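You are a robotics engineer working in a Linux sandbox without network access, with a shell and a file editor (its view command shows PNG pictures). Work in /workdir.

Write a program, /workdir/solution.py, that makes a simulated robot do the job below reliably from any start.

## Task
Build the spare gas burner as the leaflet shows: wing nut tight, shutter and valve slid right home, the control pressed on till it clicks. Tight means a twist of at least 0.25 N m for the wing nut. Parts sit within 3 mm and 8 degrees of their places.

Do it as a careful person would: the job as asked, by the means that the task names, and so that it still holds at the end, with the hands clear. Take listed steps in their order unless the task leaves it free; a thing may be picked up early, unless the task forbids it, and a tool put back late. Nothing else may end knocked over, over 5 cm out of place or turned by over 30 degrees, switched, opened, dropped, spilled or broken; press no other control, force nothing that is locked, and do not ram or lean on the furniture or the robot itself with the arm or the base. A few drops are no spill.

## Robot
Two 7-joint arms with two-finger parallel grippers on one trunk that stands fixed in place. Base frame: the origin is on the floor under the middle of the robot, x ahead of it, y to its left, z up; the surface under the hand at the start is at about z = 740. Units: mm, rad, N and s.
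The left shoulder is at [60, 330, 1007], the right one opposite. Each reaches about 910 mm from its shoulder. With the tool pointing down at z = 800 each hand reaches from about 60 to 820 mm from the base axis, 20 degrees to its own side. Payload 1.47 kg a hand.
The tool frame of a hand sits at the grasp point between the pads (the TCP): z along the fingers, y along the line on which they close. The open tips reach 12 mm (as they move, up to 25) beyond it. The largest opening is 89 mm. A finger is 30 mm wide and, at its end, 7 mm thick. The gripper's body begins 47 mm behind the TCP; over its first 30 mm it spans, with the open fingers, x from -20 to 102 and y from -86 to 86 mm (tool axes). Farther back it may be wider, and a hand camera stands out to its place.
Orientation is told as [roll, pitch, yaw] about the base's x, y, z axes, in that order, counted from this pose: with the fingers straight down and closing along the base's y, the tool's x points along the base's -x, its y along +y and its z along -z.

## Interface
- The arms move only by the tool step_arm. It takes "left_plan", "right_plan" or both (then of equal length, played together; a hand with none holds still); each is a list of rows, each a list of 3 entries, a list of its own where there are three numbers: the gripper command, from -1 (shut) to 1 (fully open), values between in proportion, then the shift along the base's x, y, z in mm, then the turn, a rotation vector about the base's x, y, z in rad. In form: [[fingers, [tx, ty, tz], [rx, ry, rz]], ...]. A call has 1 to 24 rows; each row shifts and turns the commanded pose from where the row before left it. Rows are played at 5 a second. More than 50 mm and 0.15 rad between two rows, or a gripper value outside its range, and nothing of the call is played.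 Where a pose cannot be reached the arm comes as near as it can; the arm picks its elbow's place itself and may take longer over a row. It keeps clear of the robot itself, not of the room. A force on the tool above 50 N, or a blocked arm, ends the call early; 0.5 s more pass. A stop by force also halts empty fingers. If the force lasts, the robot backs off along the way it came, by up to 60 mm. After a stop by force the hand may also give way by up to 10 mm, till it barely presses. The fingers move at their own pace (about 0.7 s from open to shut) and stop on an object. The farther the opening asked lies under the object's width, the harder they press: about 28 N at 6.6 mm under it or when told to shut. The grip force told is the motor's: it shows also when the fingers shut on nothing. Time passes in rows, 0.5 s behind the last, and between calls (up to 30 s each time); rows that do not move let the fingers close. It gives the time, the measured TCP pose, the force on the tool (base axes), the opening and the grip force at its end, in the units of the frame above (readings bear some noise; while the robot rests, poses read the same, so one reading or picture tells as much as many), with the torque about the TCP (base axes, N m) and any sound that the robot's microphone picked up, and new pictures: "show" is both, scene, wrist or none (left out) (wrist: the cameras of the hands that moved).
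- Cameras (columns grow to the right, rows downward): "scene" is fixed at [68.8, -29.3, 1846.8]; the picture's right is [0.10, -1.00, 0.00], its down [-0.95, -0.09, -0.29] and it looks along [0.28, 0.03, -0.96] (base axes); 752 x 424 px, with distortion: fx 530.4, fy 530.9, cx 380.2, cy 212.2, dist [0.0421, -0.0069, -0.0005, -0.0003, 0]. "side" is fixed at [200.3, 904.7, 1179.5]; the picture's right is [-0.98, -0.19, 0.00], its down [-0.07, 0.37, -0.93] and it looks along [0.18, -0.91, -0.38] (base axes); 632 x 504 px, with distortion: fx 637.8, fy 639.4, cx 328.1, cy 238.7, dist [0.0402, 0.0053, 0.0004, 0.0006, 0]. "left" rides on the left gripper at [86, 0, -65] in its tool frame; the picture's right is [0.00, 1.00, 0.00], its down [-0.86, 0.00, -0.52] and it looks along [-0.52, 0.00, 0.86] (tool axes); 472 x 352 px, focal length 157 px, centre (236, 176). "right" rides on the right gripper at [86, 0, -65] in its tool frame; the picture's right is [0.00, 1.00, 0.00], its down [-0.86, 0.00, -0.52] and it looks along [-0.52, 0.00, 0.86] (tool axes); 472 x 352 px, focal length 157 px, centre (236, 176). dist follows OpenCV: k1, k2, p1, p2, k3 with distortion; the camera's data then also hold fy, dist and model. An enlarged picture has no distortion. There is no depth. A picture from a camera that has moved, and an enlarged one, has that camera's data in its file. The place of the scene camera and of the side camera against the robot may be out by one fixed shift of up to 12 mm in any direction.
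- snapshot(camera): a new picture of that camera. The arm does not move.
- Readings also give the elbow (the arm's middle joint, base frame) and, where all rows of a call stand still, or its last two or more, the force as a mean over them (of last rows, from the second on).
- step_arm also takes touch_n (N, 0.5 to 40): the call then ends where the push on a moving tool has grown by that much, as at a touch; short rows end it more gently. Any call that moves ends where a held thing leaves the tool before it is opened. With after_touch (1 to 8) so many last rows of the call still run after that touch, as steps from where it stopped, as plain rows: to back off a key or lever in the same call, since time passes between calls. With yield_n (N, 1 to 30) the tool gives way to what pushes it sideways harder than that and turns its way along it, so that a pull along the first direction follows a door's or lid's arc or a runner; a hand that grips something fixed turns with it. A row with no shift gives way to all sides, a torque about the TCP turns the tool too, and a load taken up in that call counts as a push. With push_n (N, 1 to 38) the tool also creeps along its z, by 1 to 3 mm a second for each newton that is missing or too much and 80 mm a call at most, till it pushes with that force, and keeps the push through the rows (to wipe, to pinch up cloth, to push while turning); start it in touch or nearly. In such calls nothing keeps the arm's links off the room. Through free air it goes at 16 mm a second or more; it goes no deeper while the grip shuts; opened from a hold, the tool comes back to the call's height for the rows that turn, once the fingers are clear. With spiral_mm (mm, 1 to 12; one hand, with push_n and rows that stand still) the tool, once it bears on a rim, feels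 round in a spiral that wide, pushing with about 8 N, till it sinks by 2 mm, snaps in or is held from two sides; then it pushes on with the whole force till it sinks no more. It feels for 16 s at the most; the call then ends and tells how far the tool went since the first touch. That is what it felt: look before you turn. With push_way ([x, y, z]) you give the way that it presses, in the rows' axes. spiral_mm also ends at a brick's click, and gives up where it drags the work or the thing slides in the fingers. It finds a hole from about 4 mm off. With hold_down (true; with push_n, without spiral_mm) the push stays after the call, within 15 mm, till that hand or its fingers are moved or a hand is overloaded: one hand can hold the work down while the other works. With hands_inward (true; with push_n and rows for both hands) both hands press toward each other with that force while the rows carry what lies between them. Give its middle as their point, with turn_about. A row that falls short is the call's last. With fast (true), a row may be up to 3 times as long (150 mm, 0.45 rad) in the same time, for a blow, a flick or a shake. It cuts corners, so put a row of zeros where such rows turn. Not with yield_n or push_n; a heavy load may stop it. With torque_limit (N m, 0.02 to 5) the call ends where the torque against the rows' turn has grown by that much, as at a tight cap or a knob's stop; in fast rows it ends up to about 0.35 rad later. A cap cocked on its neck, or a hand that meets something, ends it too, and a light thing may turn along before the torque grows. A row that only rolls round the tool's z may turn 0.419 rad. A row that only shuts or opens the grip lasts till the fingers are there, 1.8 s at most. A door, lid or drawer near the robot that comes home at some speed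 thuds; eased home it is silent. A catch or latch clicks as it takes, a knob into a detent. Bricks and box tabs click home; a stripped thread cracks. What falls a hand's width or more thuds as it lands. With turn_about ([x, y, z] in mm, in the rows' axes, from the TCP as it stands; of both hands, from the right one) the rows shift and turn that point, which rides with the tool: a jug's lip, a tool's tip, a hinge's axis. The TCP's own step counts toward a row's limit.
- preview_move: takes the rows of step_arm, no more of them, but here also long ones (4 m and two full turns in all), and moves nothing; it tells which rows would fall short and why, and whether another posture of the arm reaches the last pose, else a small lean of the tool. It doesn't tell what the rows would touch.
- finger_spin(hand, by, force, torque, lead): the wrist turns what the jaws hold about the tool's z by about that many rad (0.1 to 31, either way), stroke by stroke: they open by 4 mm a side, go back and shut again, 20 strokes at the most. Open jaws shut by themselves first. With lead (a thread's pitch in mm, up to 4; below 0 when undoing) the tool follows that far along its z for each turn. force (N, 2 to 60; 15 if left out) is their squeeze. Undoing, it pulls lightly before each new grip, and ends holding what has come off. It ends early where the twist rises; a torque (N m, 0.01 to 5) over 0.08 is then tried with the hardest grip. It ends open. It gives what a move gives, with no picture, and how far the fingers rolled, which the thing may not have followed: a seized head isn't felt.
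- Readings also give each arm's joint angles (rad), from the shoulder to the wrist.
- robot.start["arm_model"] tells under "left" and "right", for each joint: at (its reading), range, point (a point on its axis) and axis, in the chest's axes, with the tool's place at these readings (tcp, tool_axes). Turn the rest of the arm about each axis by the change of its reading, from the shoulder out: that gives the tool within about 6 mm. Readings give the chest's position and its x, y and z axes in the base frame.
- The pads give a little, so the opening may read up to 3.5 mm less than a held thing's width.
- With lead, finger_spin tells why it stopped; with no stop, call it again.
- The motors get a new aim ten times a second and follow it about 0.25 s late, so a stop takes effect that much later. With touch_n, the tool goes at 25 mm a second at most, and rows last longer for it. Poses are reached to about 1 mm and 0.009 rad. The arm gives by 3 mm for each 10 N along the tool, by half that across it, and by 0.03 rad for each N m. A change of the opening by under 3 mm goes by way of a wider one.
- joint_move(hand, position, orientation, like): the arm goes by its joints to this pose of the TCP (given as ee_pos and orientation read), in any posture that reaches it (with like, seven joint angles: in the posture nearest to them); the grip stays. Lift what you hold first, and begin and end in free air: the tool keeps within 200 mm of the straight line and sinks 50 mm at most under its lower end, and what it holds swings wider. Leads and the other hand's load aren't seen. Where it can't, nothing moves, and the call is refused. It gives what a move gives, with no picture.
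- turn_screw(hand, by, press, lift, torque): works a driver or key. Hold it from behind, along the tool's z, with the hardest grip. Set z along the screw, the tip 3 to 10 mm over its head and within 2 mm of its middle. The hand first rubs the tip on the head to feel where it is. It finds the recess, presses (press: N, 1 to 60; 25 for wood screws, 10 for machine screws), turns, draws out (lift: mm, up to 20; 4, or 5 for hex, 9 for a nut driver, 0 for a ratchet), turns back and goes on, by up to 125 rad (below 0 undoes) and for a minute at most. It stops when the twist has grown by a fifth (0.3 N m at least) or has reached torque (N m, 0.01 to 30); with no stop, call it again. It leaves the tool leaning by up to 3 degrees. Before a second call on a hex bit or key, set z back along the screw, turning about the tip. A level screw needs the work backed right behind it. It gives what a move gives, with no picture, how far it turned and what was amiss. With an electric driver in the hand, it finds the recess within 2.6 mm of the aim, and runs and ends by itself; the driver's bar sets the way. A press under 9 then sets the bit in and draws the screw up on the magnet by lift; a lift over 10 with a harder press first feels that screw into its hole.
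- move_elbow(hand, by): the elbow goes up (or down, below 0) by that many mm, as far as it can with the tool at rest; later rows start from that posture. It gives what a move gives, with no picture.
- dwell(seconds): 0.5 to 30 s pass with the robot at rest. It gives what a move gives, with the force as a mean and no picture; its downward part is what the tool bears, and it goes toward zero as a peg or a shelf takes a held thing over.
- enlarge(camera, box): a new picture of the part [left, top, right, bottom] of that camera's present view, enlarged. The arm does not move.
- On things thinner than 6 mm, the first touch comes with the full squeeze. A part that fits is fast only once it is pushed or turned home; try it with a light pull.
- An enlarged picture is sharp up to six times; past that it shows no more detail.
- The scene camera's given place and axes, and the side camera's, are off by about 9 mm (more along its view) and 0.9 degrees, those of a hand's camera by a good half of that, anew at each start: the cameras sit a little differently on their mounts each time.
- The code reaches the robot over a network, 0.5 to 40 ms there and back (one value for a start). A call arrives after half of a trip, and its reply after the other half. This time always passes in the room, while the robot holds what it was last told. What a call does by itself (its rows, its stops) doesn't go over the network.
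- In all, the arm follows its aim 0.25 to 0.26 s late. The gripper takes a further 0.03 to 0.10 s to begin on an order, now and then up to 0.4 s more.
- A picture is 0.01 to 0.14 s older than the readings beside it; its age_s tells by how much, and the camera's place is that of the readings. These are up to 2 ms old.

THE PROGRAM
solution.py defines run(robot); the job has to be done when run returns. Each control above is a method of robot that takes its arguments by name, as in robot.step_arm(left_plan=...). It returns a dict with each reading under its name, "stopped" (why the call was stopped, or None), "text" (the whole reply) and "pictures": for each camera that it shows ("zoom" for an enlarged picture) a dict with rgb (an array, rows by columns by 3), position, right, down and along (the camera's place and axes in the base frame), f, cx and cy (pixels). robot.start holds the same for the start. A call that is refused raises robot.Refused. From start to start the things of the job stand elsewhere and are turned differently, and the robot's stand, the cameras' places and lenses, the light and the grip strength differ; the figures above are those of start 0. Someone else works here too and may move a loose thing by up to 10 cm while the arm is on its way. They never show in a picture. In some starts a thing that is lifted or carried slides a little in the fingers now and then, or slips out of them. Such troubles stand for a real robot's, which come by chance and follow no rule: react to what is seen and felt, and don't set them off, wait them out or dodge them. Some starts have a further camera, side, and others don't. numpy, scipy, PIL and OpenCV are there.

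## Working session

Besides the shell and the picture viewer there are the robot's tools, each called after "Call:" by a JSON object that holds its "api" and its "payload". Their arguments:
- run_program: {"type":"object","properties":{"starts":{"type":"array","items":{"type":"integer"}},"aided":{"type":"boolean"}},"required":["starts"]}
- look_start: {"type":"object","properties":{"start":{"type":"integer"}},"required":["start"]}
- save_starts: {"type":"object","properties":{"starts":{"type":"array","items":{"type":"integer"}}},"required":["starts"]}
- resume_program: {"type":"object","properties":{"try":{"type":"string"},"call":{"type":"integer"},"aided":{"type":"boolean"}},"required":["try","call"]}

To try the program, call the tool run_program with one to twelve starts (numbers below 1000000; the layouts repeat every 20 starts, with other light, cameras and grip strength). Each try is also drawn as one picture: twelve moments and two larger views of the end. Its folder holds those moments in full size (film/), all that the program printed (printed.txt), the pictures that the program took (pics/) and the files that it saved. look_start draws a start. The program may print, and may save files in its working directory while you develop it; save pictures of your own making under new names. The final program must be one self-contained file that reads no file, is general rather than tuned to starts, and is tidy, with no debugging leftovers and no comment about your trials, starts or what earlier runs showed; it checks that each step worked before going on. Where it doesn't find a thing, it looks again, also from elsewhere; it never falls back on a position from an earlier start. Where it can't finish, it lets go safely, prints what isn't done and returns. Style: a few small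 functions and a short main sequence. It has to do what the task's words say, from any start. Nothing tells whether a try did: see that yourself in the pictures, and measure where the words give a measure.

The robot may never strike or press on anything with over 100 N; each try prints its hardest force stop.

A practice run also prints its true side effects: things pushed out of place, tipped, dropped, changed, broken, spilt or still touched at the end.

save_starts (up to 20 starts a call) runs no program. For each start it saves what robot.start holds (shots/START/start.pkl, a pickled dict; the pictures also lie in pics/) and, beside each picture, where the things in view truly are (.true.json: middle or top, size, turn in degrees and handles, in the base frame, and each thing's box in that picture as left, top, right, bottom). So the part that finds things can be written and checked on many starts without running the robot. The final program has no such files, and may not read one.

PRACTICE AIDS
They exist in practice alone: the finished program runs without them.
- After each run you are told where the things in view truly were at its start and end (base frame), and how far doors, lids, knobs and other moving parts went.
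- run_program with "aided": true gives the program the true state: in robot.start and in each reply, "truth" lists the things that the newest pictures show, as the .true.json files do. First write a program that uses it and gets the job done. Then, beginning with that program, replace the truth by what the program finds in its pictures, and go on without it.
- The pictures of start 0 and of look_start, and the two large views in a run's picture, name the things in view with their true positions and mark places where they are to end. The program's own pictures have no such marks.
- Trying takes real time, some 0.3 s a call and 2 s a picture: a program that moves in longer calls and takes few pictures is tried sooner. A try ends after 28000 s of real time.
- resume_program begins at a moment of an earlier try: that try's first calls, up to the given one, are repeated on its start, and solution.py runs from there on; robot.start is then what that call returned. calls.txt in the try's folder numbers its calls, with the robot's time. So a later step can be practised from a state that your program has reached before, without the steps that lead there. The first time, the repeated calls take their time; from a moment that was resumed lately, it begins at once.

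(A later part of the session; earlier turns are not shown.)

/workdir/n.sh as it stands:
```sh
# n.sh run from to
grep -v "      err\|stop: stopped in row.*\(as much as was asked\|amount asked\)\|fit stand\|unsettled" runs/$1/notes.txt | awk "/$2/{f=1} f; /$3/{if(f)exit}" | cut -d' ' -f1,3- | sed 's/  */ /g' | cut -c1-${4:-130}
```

Call:
{"api": "run_program", "payload": {"starts": [111,114,115,120,123,125,127,130,133,136,137,138], "aided": true}}

```text
start 111: the program ran to its end; ended at 1045 s after 826 calls; force stops 0; side effects: none; picture: runs/021_start111/film.png
truly, at the start (base frame, mm): burner stand middle [486.0, -14.0, 798.0], turned -97.0 degrees; drip pan middle [463.0, -408.0, 747.0], turned -119.0 degrees; burner casting middle [307.0, 128.0, 760.0], turned -86.0 degrees; flame ring middle [574.0, -256.0, 749.0], turned -79.0 degrees; burner cap middle [606.0, -443.0, 747.0], turned 89.0 degrees; wind shield middle [579.0, 358.0, 770.0], turned 93.0 degrees; gas valve middle [267.0, -149.0, 769.0], turned 114.0 degrees; air shutter middle [301.0, -70.0, 761.0], turned -4.0 degrees; pot support middle [368.0, 422.0, 793.0], turned -163.0 degrees; pot support middle [381.0, 380.0, 793.0], turned -163.0 degrees; pot support middle [394.0, 338.0, 793.0], turned -163.0 degrees; pot support middle [407.0, 295.0, 793.0], turned -163.0 degrees; wing nut middle [480.0, -266.0, 749.0], turned 98.0 degrees; gas control middle [328.0, -252.0, 749.0], turned -25.0 degrees; shutter rest middle [301.0, -70.0, 745.0], turned -94.0 degrees; leaflet middle [739.0, -31.0, 873.0], turned -88.0 degrees
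truly, at the end (base frame, mm): burner stand middle [486.0, -13.0, 798.0], turned -97.0 degrees; drip pan middle [492.0, 38.0, 787.0], turned -48.0 degrees; burner casting middle [487.0, -11.0, 803.0], turned -97.0 degrees; flame ring middle [492.0, 37.0, 824.0], turned -5.0 degrees; burner cap middle [492.0, 37.0, 840.0], turned 158.0 degrees; wind shield middle [493.0, 36.0, 810.0], turned -97.0 degrees; gas valve middle [474.0, -112.0, 809.0], turned -97.0 degrees; air shutter middle [477.0, -85.0, 808.0], turned -62.0 degrees; pot support middle [426.0, -15.0, 827.0], turned -142.0 degrees; pot support middle [440.0, 104.0, 828.0], turned 128.0 degrees; pot support middle [559.0, 89.0, 827.0], turned 38.0 degrees; pot support middle [545.0, -30.0, 827.0], turned -52.0 degrees; wing nut middle [492.0, 37.0, 856.0], turned 54.0 degrees; gas control middle [474.0, -112.0, 836.0], turned 36.0 degrees; support holder middle [379.0, 356.0, 760.0], turned -74.0 degrees
pot support 1: it does not seem to sit right
pot support 2: it does not seem to sit right
pot support 3: it does not seem to sit right
pot support 4: it slipped out of the fingers
pot support 4: it does not seem to sit right
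calls 826 real 1445 cpu 115

start 114: the program ran to its end; ended at 1488 s after 1135 calls; force stops 0; side effects: none; picture: runs/021_start114/film.png
truly, at the start (base frame, mm): burner stand middle [502.0, 40.0, 798.0], turned -88.0 degrees; drip pan middle [291.0, -339.0, 747.0], turned -93.0 degrees; burner casting middle [320.0, 120.0, 760.0], turned -72.0 degrees; flame ring middle [489.0, -207.0, 749.0], turned 174.0 degrees; burner cap middle [465.0, -409.0, 747.0], turned 111.0 degrees; wind shield middle [476.0, 324.0, 770.0], turned 178.0 degrees; gas valve middle [381.0, -217.0, 769.0], turned 139.0 degrees; air shutter middle [303.0, -108.0, 761.0], turned 7.0 degrees; pot support middle [343.0, 427.0, 793.0], turned 180.0 degrees; pot support middle [343.0, 383.0, 793.0], turned 180.0 degrees; pot support middle [343.0, 339.0, 793.0], turned 180.0 degrees; pot support middle [343.0, 295.0, 793.0], turned 180.0 degrees; wing nut middle [419.0, -300.0, 749.0], turned 110.0 degrees; gas control middle [364.0, -123.0, 749.0], turned -72.0 degrees; shutter rest middle [303.0, -108.0, 745.0], turned -83.0 degrees; support holder middle [334.0, 361.0, 760.0], turned -90.0 degrees
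truly, at the end (base frame, mm): burner stand middle [502.0, 40.0, 798.0], turned -88.0 degrees; drip pan middle [501.0, 90.0, 787.0], turned -25.0 degrees; burner casting middle [502.0, 43.0, 803.0], turned -88.0 degrees; flame ring middle [500.0, 91.0, 824.0], turned -166.0 degrees; burner cap middle [500.0, 91.0, 840.0], turned -172.0 degrees; wind shield middle [501.0, 91.0, 810.0], turned -87.0 degrees; gas valve middle [507.0, -59.0, 809.0], turned -88.0 degrees; air shutter middle [505.0, -32.0, 808.0], turned -88.0 degrees; pot support middle [443.0, 28.0, 827.0], turned -133.0 degrees; pot support middle [438.0, 148.0, 827.0], turned 137.0 degrees; pot support middle [558.0, 153.0, 827.0], turned 47.0 degrees; pot support middle [563.0, 33.0, 827.0], turned -43.0 degrees; wing nut middle [500.0, 90.0, 856.0], turned -130.0 degrees; gas control middle [507.0, -60.0, 836.0], turned 5.0 degrees; support holder middle [335.0, 360.0, 760.0], turned -90.0 degrees
valve: the right arm did not get where it was sent
valve: the right arm did not get where it was sent
valve: the right arm did not get where it was sent
valve: the right arm did not get where it was sent
valve: the right arm did not get where it was sent
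valve: the right arm did not get where it was sent
pot support 1: it does not seem to sit right
pot support 2: it does not seem to sit right
pot support 4: it does not seem to sit right
calls 1135 real 1790 cpu 188

start 115: the program ran to its end; ended at 1191 s after 987 calls; force stops 0; side effects: none; picture: runs/021_start115/film.png
truly, at the start (base frame, mm): burner stand middle [545.0, -69.0, 798.0], turned -91.0 degrees; drip pan middle [373.0, -443.0, 747.0], turned -157.0 degrees; burner casting middle [338.0, 28.0, 760.0], turned -94.0 degrees; flame ring middle [597.0, -283.0, 749.0], turned -112.0 degrees; burner cap middle [552.0, -511.0, 747.0], turned -149.0 degrees; wind shield middle [588.0, 215.0, 770.0], turned 170.0 degrees; gas valve middle [401.0, -184.0, 769.0], turned -90.0 degrees; air shutter middle [399.0, -107.0, 761.0], turned 24.0 degrees; pot support middle [356.0, 295.0, 793.0], turned 171.0 degrees; pot support middle [349.0, 252.0, 793.0], turned 171.0 degrees; pot support middle [342.0, 209.0, 793.0], turned 171.0 degrees; pot support middle [335.0, 165.0, 793.0], turned 171.0 degrees; wing nut middle [483.0, -311.0, 749.0], turned -78.0 degrees; gas control middle [359.0, -262.0, 749.0], turned -34.0 degrees; support holder middle [337.0, 232.0, 760.0], turned -99.0 degrees; shutter rest middle [399.0, -107.0, 745.0], turned -66.0 degrees
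truly, at the end (base frame, mm): burner stand middle [545.0, -69.0, 798.0], turned -91.0 degrees; drip pan middle [547.0, -18.0, 787.0], turned -68.0 degrees; burner casting middle [545.0, -66.0, 803.0], turned -92.0 degrees; flame ring middle [547.0, -17.0, 824.0], turned -40.0 degrees; burner cap middle [546.0, -17.0, 840.0], turned -106.0 degrees; wind shield middle [547.0, -17.0, 810.0], turned -91.0 degrees; gas valve middle [542.0, -168.0, 809.0], turned -92.0 degrees; air shutter middle [543.0, -141.0, 808.0], turned 179.0 degrees; pot support middle [485.0, -76.0, 827.0], turned -136.0 degrees; pot support middle [487.0, 43.0, 827.0], turned 134.0 degrees; pot support middle [608.0, 40.0, 827.0], turned 44.0 degrees; pot support middle [604.0, -80.0, 827.0], turned -46.0 degrees; wing nut middle [546.0, -18.0, 856.0], turned 39.0 degrees; gas control middle [542.0, -169.0, 836.0], turned 32.0 degrees; support holder middle [336.0, 231.0, 760.0], turned -100.0 degrees
control: it does not go in
control: no hand can take it as it lies
pot support 1: it does not seem to sit right
pot support 1: it does not seem to sit right
pot support 2: it does not seem to sit right
calls 987 real 1606 cpu 131

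start 120: the program ran to its end; ended at 924 s after 717 calls; force stops 0; side effects: none; picture: runs/021_start120/film.png
truly, at the start (base frame, mm): burner stand middle [488.0, 68.0, 798.0], turned -97.0 degrees; drip pan middle [333.0, -416.0, 747.0], turned 153.0 degrees; burner casting middle [298.0, 102.0, 760.0], turned -90.0 degrees; flame ring middle [521.0, -183.0, 749.0], turned 145.0 degrees; burner cap middle [516.0, -307.0, 747.0], turned -3.0 degrees; wind shield middle [462.0, 398.0, 770.0], turned 168.0 degrees; gas valve middle [311.0, -124.0, 769.0], turned -59.0 degrees; air shutter middle [307.0, -47.0, 761.0], turned -16.0 degrees; pot support middle [312.0, 394.0, 793.0], turned 174.0 degrees; pot support middle [307.0, 350.0, 793.0], turned 174.0 degrees; pot support middle [302.0, 306.0, 793.0], turned 174.0 degrees; pot support middle [297.0, 262.0, 793.0], turned 174.0 degrees; wing nut middle [375.0, -119.0, 749.0], turned -12.0 degrees; gas control middle [265.0, -294.0, 749.0], turned 161.0 degrees; shutter rest middle [307.0, -47.0, 745.0], turned -106.0 degrees; support holder middle [296.0, 329.0, 760.0], turned -96.0 degrees
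truly, at the end (base frame, mm): burner stand middle [488.0, 68.0, 798.0], turned -97.0 degrees; drip pan middle [495.0, 118.0, 787.0], turned -114.0 degrees; burner casting middle [488.0, 71.0, 803.0], turned -97.0 degrees; flame ring middle [494.0, 120.0, 824.0], turned -162.0 degrees; burner cap middle [494.0, 119.0, 840.0], turned 39.0 degrees; wind shield middle [495.0, 118.0, 810.0], turned -97.0 degrees; gas valve middle [476.0, -30.0, 809.0], turned -97.0 degrees; air shutter middle [478.0, -4.0, 808.0], turned -88.0 degrees; pot support middle [428.0, 66.0, 827.0], turned -142.0 degrees; pot support middle [442.0, 186.0, 827.0], turned 128.0 degrees; pot support middle [561.0, 170.0, 827.0], turned 38.0 degrees; pot support middle [547.0, 52.0, 827.0], turned -52.0 degrees; wing nut middle [494.0, 119.0, 856.0], turned 41.0 degrees; gas control middle [476.0, -31.0, 836.0], turned -125.0 degrees; support holder middle [295.0, 328.0, 760.0], turned -97.0 degrees
pot support 1: it does not seem to sit right
pot support 2: it does not seem to sit right
pot support 4: it does not seem to sit right
calls 717 real 1335 cpu 108

start 123: the program ran to its end; ended at 906 s after 687 calls; force stops 0; side effects: none; picture: runs/021_start123/film.png
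truly, at the start (base frame, mm): burner stand middle [572.0, -30.0, 798.0], turned -83.0 degrees; drip pan middle [398.0, -365.0, 747.0], turned -86.0 degrees; burner casting middle [391.0, 97.0, 760.0], turned -89.0 degrees; flame ring middle [576.0, -269.0, 749.0], turned 3.0 degrees; burner cap middle [568.0, -403.0, 747.0], turned 82.0 degrees; wind shield middle [614.0, 371.0, 770.0], turned 29.0 degrees; gas valve middle [430.0, -159.0, 769.0], turned -80.0 degrees; air shutter middle [367.0, -43.0, 761.0], turned 9.0 degrees; pot support middle [433.0, 403.0, 793.0], turned 163.0 degrees; pot support middle [420.0, 361.0, 793.0], turned 163.0 degrees; pot support middle [408.0, 319.0, 793.0], turned 163.0 degrees; pot support middle [395.0, 277.0, 793.0], turned 163.0 degrees; wing nut middle [444.0, -256.0, 749.0], turned -167.0 degrees; gas control middle [369.0, -203.0, 749.0], turned -107.0 degrees; shutter rest middle [367.0, -43.0, 745.0], turned -81.0 degrees; support holder middle [406.0, 343.0, 760.0], turned -107.0 degrees
truly, at the end (base frame, mm): burner stand middle [572.0, -30.0, 798.0], turned -83.0 degrees; drip pan middle [567.0, 20.0, 787.0], turned -93.0 degrees; burner casting middle [572.0, -27.0, 803.0], turned -83.0 degrees; flame ring middle [567.0, 22.0, 824.0], turned 86.0 degrees; burner cap middle [566.0, 21.0, 840.0], turned 107.0 degrees; wind shield middle [567.0, 20.0, 810.0], turned -83.0 degrees; gas valve middle [584.0, -128.0, 809.0], turned -83.0 degrees; air shutter middle [581.0, -102.0, 808.0], turned -74.0 degrees; pot support middle [514.0, -46.0, 827.0], turned -128.0 degrees; pot support middle [500.0, 73.0, 827.0], turned 142.0 degrees; pot support middle [619.0, 87.0, 827.0], turned 52.0 degrees; pot support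 middle [633.0, -32.0, 827.0], turned -38.0 degrees; wing nut middle [566.0, 21.0, 856.0], turned -126.0 degrees; gas control middle [584.0, -129.0, 836.0], turned -40.0 degrees; support holder middle [405.0, 343.0, 760.0], turned -107.0 degrees
pot support 2: it does not seem to sit right
calls 687 real 1323 cpu 101

start 125: the program ran to its end; ended at 915 s after 718 calls; force stops 0; side effects: none; picture: runs/021_start125/film.png
truly, at the start (base frame, mm): burner stand middle [474.0, 3.0, 798.0], turned -86.0 degrees; drip pan middle [339.0, -345.0, 747.0], turned 1.0 degrees; burner casting middle [308.0, 75.0, 760.0], turned -91.0 degrees; flame ring middle [547.0, -257.0, 749.0], turned 3.0 degrees; burner cap middle [478.0, -399.0, 747.0], turned 171.0 degrees; wind shield middle [537.0, 381.0, 770.0], turned -105.0 degrees; gas valve middle [356.0, -203.0, 769.0], turned -102.0 degrees; air shutter middle [313.0, -99.0, 761.0], turned -33.0 degrees; pot support middle [295.0, 366.0, 793.0], turned -159.0 degrees; pot support middle [311.0, 325.0, 793.0], turned -159.0 degrees; pot support middle [327.0, 284.0, 793.0], turned -159.0 degrees; pot support middle [343.0, 242.0, 793.0], turned -159.0 degrees; wing nut middle [468.0, -195.0, 749.0], turned 151.0 degrees; gas control middle [276.0, -237.0, 749.0], turned -111.0 degrees; support holder middle [311.0, 301.0, 760.0], turned -69.0 degrees; shutter rest middle [313.0, -99.0, 745.0], turned -123.0 degrees
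truly, at the end (base frame, mm): burner stand middle [474.0, 3.0, 798.0], turned -86.0 degrees; drip pan middle [470.0, 54.0, 787.0], turned 90.0 degrees; burner casting middle [473.0, 6.0, 803.0], turned -86.0 degrees; flame ring middle [469.0, 55.0, 824.0], turned 39.0 degrees; burner cap middle [470.0, 53.0, 840.0], turned -160.0 degrees; wind shield middle [469.0, 54.0, 810.0], turned -85.0 degrees; gas valve middle [482.0, -96.0, 809.0], turned -86.0 degrees; air shutter middle [479.0, -69.0, 808.0], turned 3.0 degrees; pot support middle [414.0, -11.0, 827.0], turned -131.0 degrees; pot support middle [405.0, 109.0, 827.0], turned 139.0 degrees; pot support middle [525.0, 118.0, 827.0], turned 49.0 degrees; pot support middle [534.0, -1.0, 827.0], turned -41.0 degrees; wing nut middle [470.0, 54.0, 856.0], turned -130.0 degrees; gas control middle [482.0, -96.0, 836.0], turned -40.0 degrees; support holder middle [309.0, 301.0, 760.0], turned -69.0 degrees
pot support 1: it does not seem to sit right
pot support 2: it does not seem to sit right
calls 718 real 1360 cpu 111

start 127: the program ran to its end; ended at 915 s after 682 calls; force stops 0; side effects: none; picture: runs/021_start127/film.png
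truly, at the start (base frame, mm): burner stand middle [553.0, -89.0, 798.0], turned -86.0 degrees; drip pan middle [418.0, -506.0, 747.0], turned -81.0 degrees; burner casting middle [339.0, 57.0, 760.0], turned 62.0 degrees; flame ring middle [648.0, -367.0, 749.0], turned -161.0 degrees; burner cap middle [525.0, -341.0, 747.0], turned 123.0 degrees; wind shield middle [557.0, 303.0, 770.0], turned -112.0 degrees; gas valve middle [406.0, -210.0, 769.0], turned 77.0 degrees; air shutter middle [336.0, -168.0, 761.0], turned -22.0 degrees; pot support middle [383.0, 331.0, 793.0], turned 173.0 degrees; pot support middle [378.0, 287.0, 793.0], turned 173.0 degrees; pot support middle [372.0, 244.0, 793.0], turned 173.0 degrees; pot support middle [367.0, 200.0, 793.0], turned 173.0 degrees; wing nut middle [397.0, -357.0, 749.0], turned -102.0 degrees; gas control middle [400.0, -281.0, 749.0], turned -33.0 degrees; support holder middle [366.0, 267.0, 760.0], turned -97.0 degrees; shutter rest middle [336.0, -168.0, 745.0], turned -112.0 degrees
truly, at the end (base frame, mm): burner stand middle [553.0, -89.0, 798.0], turned -86.0 degrees; drip pan middle [549.0, -39.0, 787.0], turned -61.0 degrees; burner casting middle [552.0, -86.0, 803.0], turned -86.0 degrees; flame ring middle [550.0, -38.0, 824.0], turned -108.0 degrees; burner cap middle [549.0, -38.0, 840.0], turned 157.0 degrees; wind shield middle [549.0, -38.0, 810.0], turned -86.0 degrees; gas valve middle [560.0, -188.0, 809.0], turned -86.0 degrees; air shutter middle [558.0, -161.0, 808.0], turned -173.0 degrees; pot support middle [494.0, -103.0, 827.0], turned -131.0 degrees; pot support middle [484.0, 16.0, 827.0], turned 139.0 degrees; pot support middle [604.0, 26.0, 827.0], turned 49.0 degrees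; pot support middle [613.0, -94.0, 827.0], turned -41.0 degrees; wing nut middle [549.0, -39.0, 856.0], turned -135.0 degrees; gas control middle [560.0, -189.0, 836.0], turned 48.0 degrees; support holder middle [365.0, 267.0, 760.0], turned -97.0 degrees
pot support 2: it does not seem to sit right
calls 682 real 1344 cpu 102

start 130: the program ran to its end; ended at 974 s after 756 calls; force stops 0; side effects: none; picture: runs/021_start130/film.png
truly, at the start (base frame, mm): burner stand middle [502.0, 69.0, 798.0], turned -90.0 degrees; drip pan middle [318.0, -400.0, 747.0], turned -3.0 degrees; burner casting middle [315.0, 219.0, 760.0], turned -110.0 degrees; flame ring middle [561.0, -208.0, 749.0], turned -68.0 degrees; burner cap middle [468.0, -359.0, 747.0], turned -19.0 degrees; wind shield middle [538.0, 366.0, 770.0], turned -89.0 degrees; gas valve middle [350.0, -113.0, 769.0], turned 159.0 degrees; air shutter middle [274.0, -6.0, 761.0], turned 1.0 degrees; pot support middle [385.0, 477.0, 793.0], turned 152.0 degrees; pot support middle [364.0, 438.0, 793.0], turned 152.0 degrees; pot support middle [344.0, 399.0, 793.0], turned 152.0 degrees; pot support middle [324.0, 360.0, 793.0], turned 152.0 degrees; wing nut middle [348.0, -175.0, 749.0], turned 84.0 degrees; gas control middle [410.0, -259.0, 749.0], turned -110.0 degrees; shutter rest middle [274.0, -6.0, 745.0], turned -89.0 degrees; support holder middle [347.0, 423.0, 760.0], turned -118.0 degrees
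truly, at the end (base frame, mm): burner stand middle [502.0, 69.0, 798.0], turned -90.0 degrees; drip pan middle [503.0, 121.0, 787.0], turned 90.0 degrees; burner casting middle [502.0, 71.0, 803.0], turned -90.0 degrees; flame ring middle [501.0, 120.0, 824.0], turned 2.0 degrees; burner cap middle [502.0, 121.0, 840.0], turned 29.0 degrees; wind shield middle [503.0, 120.0, 810.0], turned -90.0 degrees; gas valve middle [502.0, -30.0, 809.0], turned -90.0 degrees; air shutter middle [502.0, -4.0, 808.0], turned 0.0 degrees; pot support middle [442.0, 61.0, 827.0], turned -135.0 degrees; pot support middle [442.0, 180.0, 827.0], turned 135.0 degrees; pot support middle [562.0, 180.0, 827.0], turned 45.0 degrees; pot support middle [561.0, 60.0, 827.0], turned -45.0 degrees; wing nut middle [502.0, 120.0, 856.0], turned 36.0 degrees; gas control middle [502.0, -30.0, 836.0], turned -30.0 degrees; support holder middle [344.0, 423.0, 760.0], turned -118.0 degrees
pot support 2: it slipped out of the fingers
pot support 2: it does not seem to sit right
pot support 4: it does not seem to sit right
calls 756 real 1394 cpu 110

start 133: the program ran to its end; ended at 1028 s after 762 calls; force stops 0; side effects: none; picture: runs/021_start133/film.png
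truly, at the start (base frame, mm): burner stand middle [500.0, 53.0, 798.0], turned 90.0 degrees; drip pan middle [310.0, -329.0, 747.0], turned -99.0 degrees; burner casting middle [330.0, 175.0, 760.0], turned -85.0 degrees; flame ring middle [499.0, -175.0, 749.0], turned 7.0 degrees; burner cap middle [540.0, -351.0, 747.0], turned -48.0 degrees; wind shield middle [556.0, 387.0, 770.0], turned 143.0 degrees; gas valve middle [358.0, -10.0, 769.0], turned -98.0 degrees; air shutter middle [298.0, 43.0, 761.0], turned 19.0 degrees; pot support middle [352.0, 441.0, 793.0], turned -178.0 degrees; pot support middle [353.0, 397.0, 793.0], turned -178.0 degrees; pot support middle [354.0, 353.0, 793.0], turned -178.0 degrees; pot support middle [355.0, 309.0, 793.0], turned -178.0 degrees; wing nut middle [347.0, -108.0, 749.0], turned -170.0 degrees; gas control middle [370.0, -173.0, 749.0], turned -10.0 degrees; support holder middle [345.0, 374.0, 760.0], turned -88.0 degrees; shutter rest middle [298.0, 43.0, 745.0], turned -71.0 degrees
truly, at the end (base frame, mm): burner stand middle [500.0, 53.0, 798.0], turned 90.0 degrees; drip pan middle [499.0, 3.0, 787.0], turned -22.0 degrees; burner casting middle [501.0, 52.0, 803.0], turned 90.0 degrees; flame ring middle [501.0, 3.0, 824.0], turned 24.0 degrees; burner cap middle [500.0, 3.0, 840.0], turned -1.0 degrees; wind shield middle [501.0, 2.0, 810.0], turned 90.0 degrees; gas valve middle [501.0, 153.0, 809.0], turned 90.0 degrees; air shutter middle [501.0, 127.0, 808.0], turned 42.0 degrees; pot support middle [560.0, 63.0, 828.0], turned 45.0 degrees; pot support middle [559.0, -58.0, 827.0], turned -45.0 degrees; pot support middle [440.0, -57.0, 827.0], turned -135.0 degrees; pot support middle [440.0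, 63.0, 827.0], turned 135.0 degrees; wing nut middle [500.0, 3.0, 856.0], turned -134.0 degrees; gas control middle [501.0, 153.0, 836.0], turned 55.0 degrees; support holder middle [344.0, 374.0, 760.0], turned -89.0 degrees
wind shield: it slipped out of the fingers
pot support 2: it does not seem to sit right
pot support 4: it slipped out of the fingers
calls 762 real 1491 cpu 127

start 136: the program ran to its end; ended at 1058 s after 816 calls; force stops 0; side effects: none; picture: runs/021_start136/film.png
truly, at the start (base frame, mm): burner stand middle [515.0, 111.0, 798.0], turned -88.0 degrees; drip pan middle [416.0, -394.0, 747.0], turned 176.0 degrees; burner casting middle [280.0, 157.0, 760.0], turned -91.0 degrees; flame ring middle [597.0, -264.0, 749.0], turned -111.0 degrees; burner cap middle [592.0, -385.0, 747.0], turned -112.0 degrees; wind shield middle [526.0, 411.0, 770.0], turned -64.0 degrees; gas valve middle [370.0, 5.0, 769.0], turned -68.0 degrees; air shutter middle [318.0, -70.0, 761.0], turned 18.0 degrees; pot support middle [347.0, 485.0, 793.0], turned 172.0 degrees; pot support middle [341.0, 441.0, 793.0], turned 172.0 degrees; pot support middle [335.0, 398.0, 793.0], turned 172.0 degrees; pot support middle [329.0, 354.0, 793.0], turned 172.0 degrees; wing nut middle [351.0, -128.0, 749.0], turned -149.0 degrees; gas control middle [427.0, -133.0, 749.0], turned 158.0 degrees; shutter rest middle [318.0, -70.0, 745.0], turned -72.0 degrees; support holder middle [329.0, 421.0, 760.0], turned -98.0 degrees
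truly, at the end (base frame, mm): burner stand middle [515.0, 111.0, 798.0], turned -88.0 degrees; drip pan middle [515.0, 161.0, 787.0], turned -176.0 degrees; burner casting middle [515.0, 114.0, 803.0], turned -88.0 degrees; flame ring middle [514.0, 162.0, 824.0], turned -30.0 degrees; burner cap middle [513.0, 161.0, 840.0], turned -63.0 degrees; wind shield middle [514.0, 162.0, 810.0], turned -89.0 degrees; gas valve middle [519.0, 11.0, 809.0], turned -89.0 degrees; air shutter middle [517.0, 39.0, 808.0], turned -179.0 degrees; pot support middle [456.0, 100.0, 827.0], turned -133.0 degrees; pot support middle [452.0, 220.0, 827.0], turned 137.0 degrees; pot support middle [572.0, 223.0, 827.0], turned 47.0 degrees; pot support middle [576.0, 103.0, 827.0], turned -43.0 degrees; wing nut middle [514.0, 161.0, 856.0], turned -123.0 degrees; gas control middle [519.0, 11.0, 836.0], turned -148.0 degrees; support holder middle [328.0, 421.0, 760.0], turned -98.0 degrees
drip pan: it slid in the fingers
pot support 1: it does not seem to sit right
pot support 2: it does not seem to sit right
pot support 3: it does not seem to sit right
pot support 4: it does not seem to sit right
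calls 816 real 1515 cpu 118

start 137: the program ran to its end; ended at 974 s after 744 calls; force stops 0; side effects: none; picture: runs/021_start137/film.png
truly, at the start (base frame, mm): burner stand middle [543.0, 12.0, 798.0], turned -83.0 degrees; drip pan middle [416.0, -484.0, 747.0], turned -13.0 degrees; burner casting middle [329.0, 136.0, 760.0], turned -92.0 degrees; flame ring middle [665.0, -260.0, 749.0], turned 172.0 degrees; burner cap middle [588.0, -448.0, 747.0], turned 18.0 degrees; wind shield middle [574.0, 297.0, 770.0], turned -45.0 degrees; gas valve middle [511.0, -200.0, 769.0], turned -102.0 degrees; air shutter middle [396.0, -134.0, 761.0], turned 0.0 degrees; pot support middle [361.0, 395.0, 793.0], turned -170.0 degrees; pot support middle [368.0, 352.0, 793.0], turned -170.0 degrees; pot support middle [375.0, 308.0, 793.0], turned -170.0 degrees; pot support middle [383.0, 265.0, 793.0], turned -170.0 degrees; wing nut middle [584.0, -235.0, 749.0], turned 85.0 degrees; gas control middle [416.0, -348.0, 749.0], turned -2.0 degrees; support holder middle [363.0, 328.0, 760.0], turned -80.0 degrees; shutter rest middle [396.0, -134.0, 745.0], turned -90.0 degrees
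truly, at the end (base frame, mm): burner stand middle [543.0, 12.0, 798.0], turned -83.0 degrees; drip pan middle [537.0, 62.0, 787.0], turned 0.0 degrees; burner casting middle [543.0, 14.0, 803.0], turned -83.0 degrees; flame ring middle [536.0, 62.0, 824.0], turned -154.0 degrees; burner cap middle [536.0, 63.0, 840.0], turned 69.0 degrees; wind shield middle [537.0, 63.0, 810.0], turned -83.0 degrees; gas valve middle [556.0, -86.0, 809.0], turned -83.0 degrees; air shutter middle [552.0, -60.0, 808.0], turned -166.0 degrees; pot support middle [485.0, -5.0, 827.0], turned -128.0 degrees; pot support middle [469.0, 114.0, 827.0], turned 142.0 degrees; pot support middle [588.0, 129.0, 827.0], turned 52.0 degrees; pot support middle [603.0, 10.0, 827.0], turned -38.0 degrees; wing nut middle [536.0, 62.0, 856.0], turned 47.0 degrees; gas control middle [556.0, -87.0, 836.0], turned 99.0 degrees; support holder middle [362.0, 328.0, 760.0], turned -81.0 degrees
pot support 1: it slipped out of the fingers
pot support 2: it does not seem to sit right
pot support 4: it does not seem to sit right
calls 744 real 1367 cpu 105

start 138: the program ran to its end; ended at 1198 s after 970 calls; force stops 0; side effects: none; picture: runs/021_start138/film.png
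truly, at the start (base frame, mm): burner stand middle [542.0, 68.0, 798.0], turned -96.0 degrees; drip pan middle [381.0, -287.0, 747.0], turned -74.0 degrees; burner casting middle [361.0, 148.0, 760.0], turned 78.0 degrees; flame ring middle [598.0, -188.0, 749.0], turned -79.0 degrees; burner cap middle [588.0, -336.0, 747.0], turned 99.0 degrees; wind shield middle [628.0, 460.0, 770.0], turned 35.0 degrees; gas valve middle [347.0, -90.0, 769.0], turned 0.0 degrees; air shutter middle [370.0, -22.0, 761.0], turned -17.0 degrees; pot support middle [361.0, 450.0, 793.0], turned -175.0 degrees; pot support middle [364.0, 406.0, 793.0], turned -175.0 degrees; pot support middle [368.0, 362.0, 793.0], turned -175.0 degrees; pot support middle [372.0, 319.0, 793.0], turned -175.0 degrees; wing nut middle [486.0, -155.0, 749.0], turned -21.0 degrees; gas control middle [408.0, -147.0, 749.0], turned 104.0 degrees; shutter rest middle [370.0, -22.0, 745.0], turned -107.0 degrees; support holder middle [357.0, 384.0, 760.0], turned -85.0 degrees
truly, at the end (base frame, mm): burner stand middle [542.0, 68.0, 798.0], turned -96.0 degrees; drip pan middle [547.0, 119.0, 787.0], turned 0.0 degrees; burner casting middle [542.0, 71.0, 803.0], turned -96.0 degrees; flame ring middle [547.0, 119.0, 824.0], turned -63.0 degrees; burner cap middle [548.0, 119.0, 840.0], turned 159.0 degrees; wind shield middle [547.0, 118.0, 810.0], turned -96.0 degrees; gas valve middle [532.0, -31.0, 809.0], turned -96.0 degrees; air shutter middle [534.0, -4.0, 808.0], turned -95.0 degrees; pot support middle [481.0, 65.0, 828.0], turned -141.0 degrees; pot support middle [494.0, 184.0, 827.0], turned 129.0 degrees; pot support middle [613.0, 172.0, 827.0], turned 39.0 degrees; pot support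 middle [601.0, 53.0, 827.0], turned -51.0 degrees; wing nut middle [547.0, 118.0, 856.0], turned -147.0 degrees; gas control middle [532.0, -31.0, 836.0], turned -169.0 degrees; support holder middle [356.0, 384.0, 760.0], turned -85.0 degrees
valve: it slipped out of the fingers
control: it does not go in
control: it slipped out of the fingers
pot support 1: it does not seem to sit right
pot support 2: it does not seem to sit right
calls 970 real 1649 cpu 131
```

```bash
cd /workdir; cp -r src src_v2; grep -h "seated pot" runs/021_start1{11,20,36}/notes.txt | uniq | cut -d' ' -f1,3- | head -24; grep "plan valve\|SHORT\|unsettled" runs/021_start114/notes.txt | awk '/plan valve/{f=1} f' | head -16 | cut -c1-170; sh n.sh 021_start115 "plan control" "TROUBLE" | head -24;  sh n.sh 021_start138 "plan control" "TROUBLE" | head -20
```

```text
624 seated pot support 1 [-3.7 3.3 -0.9] 3.17
641 seated pot support 1 [-0.2 0.4 -1.6] 1.57
672 seated pot support 2 [4.0 3.2 -0.6] 3.20
688 seated pot support 2 [0.6 0.5 -0.5] 1.40
723 seated pot support 3 [-3.5 4.2 -0.4] 3.37
739 seated pot support 3 [0.2 0.7 -1.2] 0.71
806 seated pot support 4 [4.1 3.4 -0.5] 4.03
822 seated pot support 4 [2.2 -0.0 -0.6] 2.78
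569 seated pot support 1 [-3.1 3.2 -1.3] 3.15
586 seated pot support 1 [0.1 -0.1 -1.1] 1.65
620 seated pot support 2 [4.2 3.1 -1.0] 3.32
636 seated pot support 2 [-0.1 0.6 -0.7] 2.08
668 seated pot support 3 [-0.3 -1.3 -0.7] 2.52
697 seated pot support 4 [3.6 3.8 -0.8] 3.51
713 seated pot support 4 [1.7 -0.1 -0.5] 2.55
639 seated pot support 1 [-4.5 3.3 -0.5] 3.38
656 seated pot support 1 [-0.4 0.4 -1.3] 1.52
695 seated pot support 2 [4.5 3.2 -0.2] 3.55
711 seated pot support 2 [0.3 1.1 -0.7] 2.21
747 seated pot support 3 [-4.0 4.1 -0.7] 3.71
763 seated pot support 3 [0.6 0.4 -1.5] 1.59
796 seated pot support 4 [3.8 3.5 -1.0] 3.78
812 seated pot support 4 [0.3 -0.3 -0.6] 1.93
434 588.9 plan valve right 0 0.03 0.91 0.00 stand
445 603.6       unsettled [0.8 -0.2 -0.5 | 0.1 0.3 0.1]
484 656.0 plan valve left 1 60.00 0.96 0.00 stand
484 656.0 plan valve right 8 4.63 1.63 5.30 None
498 691.0 SHORT [17.8 -8.8 10.0 | -14.9 100.1 -73.8] 321.50 3.59 [-0.382, -0.202, -0.033, 3.049, 1.449, 0.941, -2.674]
502 694.5 SHORT [-4.2 2.7 -10.1 | -5.7 -10.6 8.1] 152.65 0.43 [-0.527, -0.284, 0.11, 3.065, 1.414, 0.986, -2.601]
577 767.4 plan valve left 1 60.00 0.96 0.00 stand
577 767.4 plan valve right 8 3.63 2.33 5.30 None
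601 804.4 plan valve left 1 60.00 0.96 0.00 stand
601 804.4 plan valve right 8 4.28 3.03 5.30 None
605 819.9 SHORT [-12.3 -15.7 -2.3 | 8.8 -18.5 60.0] 139.07 1.27 [1.33, -2.023, -0.744, 3.159, -1.3, 1.869, 1.264]
623 844.6 plan valve left 1 60.00 0.96 0.00 stand
623 844.6 plan valve right 8 5.04 3.73 5.30 None
704 938.8 plan valve left 1 60.00 0.96 0.00 stand
704 938.8 plan valve right 8 5.68 4.43 5.30 None
728 975.8 plan valve left 1 60.00 0.96 0.00 stand
495 plan control right 0 0.00 0.03 0.00 stand
499 fit control [83] 0.98 [358.6 -261.8 740.0] moved [0.4 -0.2 -0.0 | -0.0 -0.0 3.5]
505 grip 31.60 [0.3 -1.0 -0.1] [-0.763, -0.136, 1.056, 2.824, 0.312, 0.403, -0.295] -0.08
509 carried 31.60 [0.6 0.0 0.4] [-0.585, 0.396, 0.991, 1.997, -0.4, 0.963, -0.946] -1.23
510 fit control [84] 0.94 [543.0 -168.2 853.6] moved [0.1 -0.9 -0.0 | 0.2 -0.1 -0.0]
517 after [0.4 -0.5 -11.5 | -0.3 -0.2 -0.5] [0.3 0.7 0.7] True
518 fit control [86] 0.93 [542.2 -167.5 838.8] moved [0.0 0.1 0.0 | 0.3 -0.1 -0.1]
521 after [0.3 0.1 -11.2 | 0.1 0.0 0.0] [0.0 0.1 0.3] True
522 fit control [87] 0.93 [542.2 -168.2 838.5] moved [-0.0 -0.0 -0.0 | -0.1 0.0 -0.3]
525 after [-1.3 -0.1 -11.5 | 0.2 -0.0 0.0] [-0.4 1.0 0.2] True
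526 fit control [88] 0.92 [543.9 -168.0 838.8] moved [0.0 -0.0 -0.0 | -0.2 -0.1 -0.5]
529 after [1.0 -0.2 -11.4 | 0.4 0.1 0.0] [-0.7 -0.4 0.7] True
530 fit control [89] 0.93 [541.5 -167.9 838.7] moved [0.0 -0.1 -0.0 | -0.4 0.1 -1.0]
534 after [-1.0 -0.6 -11.4 | -0.2 -0.1 -0.1] [0.2 -0.4 0.4] True
535 fit control [90] 0.91 [543.5 -167.5 838.6] moved [-0.1 0.0 -0.0 | 0.1 -0.1 0.6]
542 after [-1.6 1.7 -10.1 | -0.3 0.1 0.0] [0.0 0.1 0.4] True
543 fit control [91] 0.92 [544.2 -169.8 837.4] moved [0.1 -0.1 -0.0 | -0.3 0.0 -1.1]
549 after [0.8 -0.2 -11.4 | 0.1 0.0 0.0] [-0.6 0.1 0.4] True
550 fit control [92] 0.94 [541.7 -167.8 838.7] moved [-0.0 0.0 0.0 | 0.2 0.0 -0.6]
553 after [-1.2 -1.0 -11.4 | -0.1 0.0 0.0] [-0.5 0.7 0.4] True
554 fit control [93] 0.89 [543.8 -167.4 838.6] moved [-0.0 -0.3 -0.2 | -0.5 0.0 -0.4]
561 after [-1.1 1.0 -9.7 | 0.4 0.0 -0.1] [-0.6 0.0 1.4] True
562 fit control [94] 0.91 [543.7 -168.9 837.1] moved [0.0 0.2 0.2 | 0.1 -0.0 -0.3]
565 after [0.9 -1.9 -11.2 | 0.2 0.0 -0.1] [-0.1 0.6 -0.8] True
580 plan control right 0 0.00 0.02 0.00 stand
584 fit control [104] 0.97 [407.0 -147.0 740.0] moved [-1.0 0.2 -0.0 | -0.0 -0.0 2.1]
589 grip 31.40 [0.2 -0.1 0.0] [0.634, 0.157, -0.143, 2.531, 0.045, 0.461, -0.016] 0.02
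593 carried 31.40 [0.8 -0.5 -0.3] [0.639, 0.38, -0.082, 1.798, 0.037, 0.967, -0.927] -0.90
594 fit control [105] 0.94 [531.3 -31.4 853.3] moved [0.0 -0.9 -0.4 | 0.0 -0.4 0.5]
600 after [0.0 1.7 -9.1 | 0.1 0.3 0.2] [-0.7 0.3 -0.3] True
601 fit control [107] 0.93 [532.0 -32.5 836.4] moved [0.0 0.0 0.0 | -0.0 -0.2 0.1]
604 after [-0.7 -0.9 -11.4 | 0.1 0.4 0.2] [-0.1 -0.3 0.8] True
605 fit control [108] 0.93 [532.7 -29.8 838.8] moved [-0.0 0.1 0.1 | -0.1 0.1 0.2]
612 after [-1.3 -0.7 -11.0 | 0.1 0.3 0.2] [-0.3 -0.3 0.1] True
613 fit control [109] 0.93 [533.4 -30.2 838.3] moved [0.1 -0.0 -0.0 | -0.1 -0.0 -0.8]
615 after [0.8 0.9 -9.7 | 0.3 0.3 0.2] [1.2 -0.3 1.6] True
616 fit control [110] 0.94 [531.2 -31.5 837.1] moved [-0.0 0.2 0.1 | 0.1 -0.0 -0.3]
623 after [-1.2 -1.1 -11.5 | 0.2 0.4 0.2] [-1.3 -0.2 0.6] True
624 fit control [111] 0.92 [533.1 -29.7 838.8] moved [-0.0 -0.0 -0.0 | -0.0 0.1 0.3]
627 after [-1.9 1.6 -9.8 | 0.2 0.3 0.2] [-0.7 0.3 1.0] True
628 fit control [112] 0.93 [533.9 -32.3 837.2] moved [0.0 0.1 0.1 | 0.1 -0.1 0.1]
632 after [1.5 -0.7 -11.4 | 0.1 0.4 0.2] [-0.4 0.0 0.2] True
633 fit control [113] 0.94 [530.5 -30.0 838.8] moved [0.0 0.2 0.1 | 0.1 0.0 0.3]
638 after [-1.4 -0.5 -11.1 | -0.0 0.4 0.2] [-0.1 0.3 0.6] True
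```

```bash
cd /workdir && sh n.sh 021_start114 "plan valve" "seated valve" 150 | grep -v "fit \(cont\|shut\|hold\|leaf\)\|60.00" | head -60; sh n.sh 021_start136 "plan pot support 1" "SETBACK" | tail -6
```

```text
434 plan valve right 0 0.03 0.91 0.00 stand
438 fit valve [76] 0.87 [379.5 -216.2 740.0] moved [-0.8 1.3 -0.0 | 0.0 -0.0 -0.3]
450 grip 24.10 [0.1 1.2 1.5] [-0.607, -0.031, 0.96, 2.723, 0.054, 0.433, 1.014] 1.05
453 TROUBLE it slid in the fingers
454 fit valve [77] 0.46 [507.8 -86.4 838.6] moved [0.8 -7.1 -6.8 | -1.8 -1.3 -1.7]
455 fit valve [78] 0.46 [509.9 -97.8 842.8] moved [2.1 -11.3 4.2 | -7.9 -1.2 -0.2]
456 fit valve [79] 0.41 [511.0 -96.2 815.6] moved [1.1 1.6 -27.2 | 12.9 -0.5 0.1]
457 fit valve [80] 0.53 [507.4 -67.1 807.8] moved [-3.6 29.1 -7.8 | 38.2 6.9 -5.3]
461 carried 6.80 [-0.3 0.4 -2.3] [-0.639, 0.447, 0.709, 2.098, 0.145, 1.288, 0.578] 0.44
462 fit valve [81] 0.45 [377.2 -216.3 758.1] moved [-1.2 -0.9 0.0 | 0.0 3.0 0.9]
463 fit valve [82] 0.49 [356.1 -200.2 770.2] moved [-21.1 16.2 12.1 | 15.7 22.3 -3.4]
464 fit valve [83] 0.84 [364.0 -205.1 775.3] moved [7.9 -5.0 5.1 | 5.1 10.8 -1.6]
464 SETBACK valve the right arm did not get where it was sent
484 locate valve 0.83 0.55 [313.3 -266.2 750.7] [-0.0 -1.0 0.0] 84
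484 plan valve right 8 4.63 1.63 5.30 None
488 fit valve [88] 0.77 [325.7 -238.6 750.7] moved [1.1 0.3 -0.0 | -0.0 0.0 -0.2]
494 grip 61.30 [0.3 0.7 -0.5] [0.869, -0.024, -1.253, 2.976, 1.494, 0.888, -2.964] -2.74
498 SHORT [17.8 -8.8 10.0 | -14.9 100.1 -73.8] 321.50 3.59 [-0.382, -0.202, -0.033, 3.049, 1.449, 0.941, -2.674]
498 TROUBLE the right arm did not get where it was sent
499 fit valve [89] 0.85 [330.9 -241.5 780.5] moved [-0.2 -0.4 -1.9 | 1.6 5.6 0.6]
502 SHORT [-4.2 2.7 -10.1 | -5.7 -10.6 8.1] 152.65 0.43 [-0.527, -0.284, 0.11, 3.065, 1.414, 0.986, -2.601]
502 SETBACK valve the right arm did not get where it was sent
521 locate valve 0.78 0.52 [316.3 -253.5 750.4] [0.0 -1.0 0.0] 90
577 fit valve [98, 99] 0.46 [332.5 -230.2 749.6] moved [-0.5 -1.0 0.0 | 0.0 -0.0 1.0]
577 plan valve right 8 3.63 2.33 5.30 None
582 fit valve [100] 0.71 [332.8 -229.2 749.6] moved [0.3 1.0 -0.0 | -0.0 0.0 -0.7]
583 SETBACK valve the right arm did not get where it was sent
601 locate valve 0.76 0.53 [316.4 -253.7 750.8] [0.0 -1.0 0.0] 101
601 plan valve right 8 4.28 3.03 5.30 None
605 SHORT [-12.3 -15.7 -2.3 | 8.8 -18.5 60.0] 139.07 1.27 [1.33, -2.023, -0.744, 3.159, -1.3, 1.869, 1.264]
605 SETBACK valve the right arm did not get where it was sent
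623 locate valve 0.78 0.52 [316.5 -253.6 750.6] [0.0 -1.0 0.0] 105
623 plan valve right 8 5.04 3.73 5.30 None
628 fit valve [109] 0.69 [332.6 -229.3 749.9] moved [-0.7 -0.0 0.0 | -0.0 0.0 0.5]
629 SETBACK valve the right arm did not get where it was sent
647 locate valve 0.77 0.51 [316.4 -253.6 751.2] [0.0 -1.0 0.0] 110
704 fit valve [118, 119] 0.45 [332.3 -230.5 750.5] moved [-0.6 -1.3 0.0 | 0.0 -0.0 -0.6]
704 plan valve right 8 5.68 4.43 5.30 None
709 fit valve [120] 0.71 [332.6 -229.0 750.5] moved [0.3 1.5 -0.0 | -0.0 -0.0 1.0]
710 SETBACK valve the right arm did not get where it was sent
728 locate valve 0.78 0.53 [316.2 -253.5 751.2] [0.1 -1.0 0.0] 121
728 plan valve right 12 1.77 1.00 13.45 None
732 fit valve [125] 0.79 [332.4 -227.4 750.6] moved [-0.2 1.6 0.0 | -0.0 -0.0 0.7]
738 grip 61.10 [0.3 -0.3 -0.3] [0.147, -0.145, 0.159, 2.915, 0.117, 0.421, 2.368] 2.42
742 carried 61.10 [0.2 -0.1 -1.4] [0.6, -0.279, -0.387, 2.95, -0.241, 0.463, -0.346] -0.51
743 fit valve [126] 0.87 [298.8 -276.3 771.9] moved [-0.6 0.9 2.3 | 1.1 3.0 -1.5]
748 after [0.0 -0.1 -0.2 | -0.3 -0.2 -0.2] [-0.1 -0.1 -0.3] True
749 fit valve [127] 0.90 [299.7 -276.3 752.2] moved [0.0 0.0 0.1 | -0.0 0.2 -0.1]
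753 fit valve [128, 129] 0.79 [300.3 -275.9 752.0] moved [0.6 0.4 -0.2 | 0.5 -1.1 0.1]
753 plan valve left 8 2.64 1.63 5.14 None
763 fit valve [130] 0.73 [301.0 -275.2 752.0] moved [0.7 0.7 -0.0 | -0.0 0.0 -0.1]
771 grip 60.70 [-0.9 1.1 0.1] [0.482, 0.93, 0.552, 1.604, 0.686, 0.768, -2.056] -2.06
776 carried 60.70 [-0.7 -0.5 -3.0] [0.253, 0.686, -0.218, 1.618, 0.159, 1.513, -0.026] 0.07
777 fit valve [131] 0.83 [483.8 284.7 756.4] moved [-1.2 -0.2 -0.7 | 0.4 -0.5 0.3]
779 after [-1.0 0.4 -0.9 | -0.1 -0.1 -0.3] [-0.1 -0.6 -2.9] True
780 fit valve [132] 0.81 [485.7 285.4 740.9] moved [-0.3 0.0 0.0 | -0.1 0.3 -0.9]
784 fit valve [133, 134] 0.80 [485.9 285.5 740.8] moved [0.2 0.1 -0.1 | 0.2 0.6 0.2]
836 fit valve [136, 135] 0.65 [486.5 285.7 740.8] moved [0.6 0.3 0.0 | -0.0 -0.0 0.6]
836 plan valve left 1 0.19 0.96 0.00 stand
845 fit valve [141] 0.85 [486.2 285.6 740.8] moved [-0.3 -0.1 -0.0 | -0.0 -0.0 -0.3]
625 fit pot support 1 [105] 0.89 [593.4 82.2 823.3] moved [-1.5 -1.7 -0.1 | -0.9 0.7 0.8]
633 after [-0.1 0.3 -0.1 | -0.1 -0.1 -0.1] [-0.7 0.1 -0.3] True
634 fit pot support 1 [107] 0.83 [597.0 87.5 781.8] moved [2.1 3.3 -0.3 | 2.6 -1.7 -1.0]
639 fit pot support 1 [108, 110] 0.71 [597.7 88.9 781.8] moved [0.7 1.4 0.0 | -0.9 -1.2 0.2]
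639 seated pot support 1 [-4.5 3.3 -0.5] 3.38
639 SETBACK pot support 1 it does not seem to sit right
```

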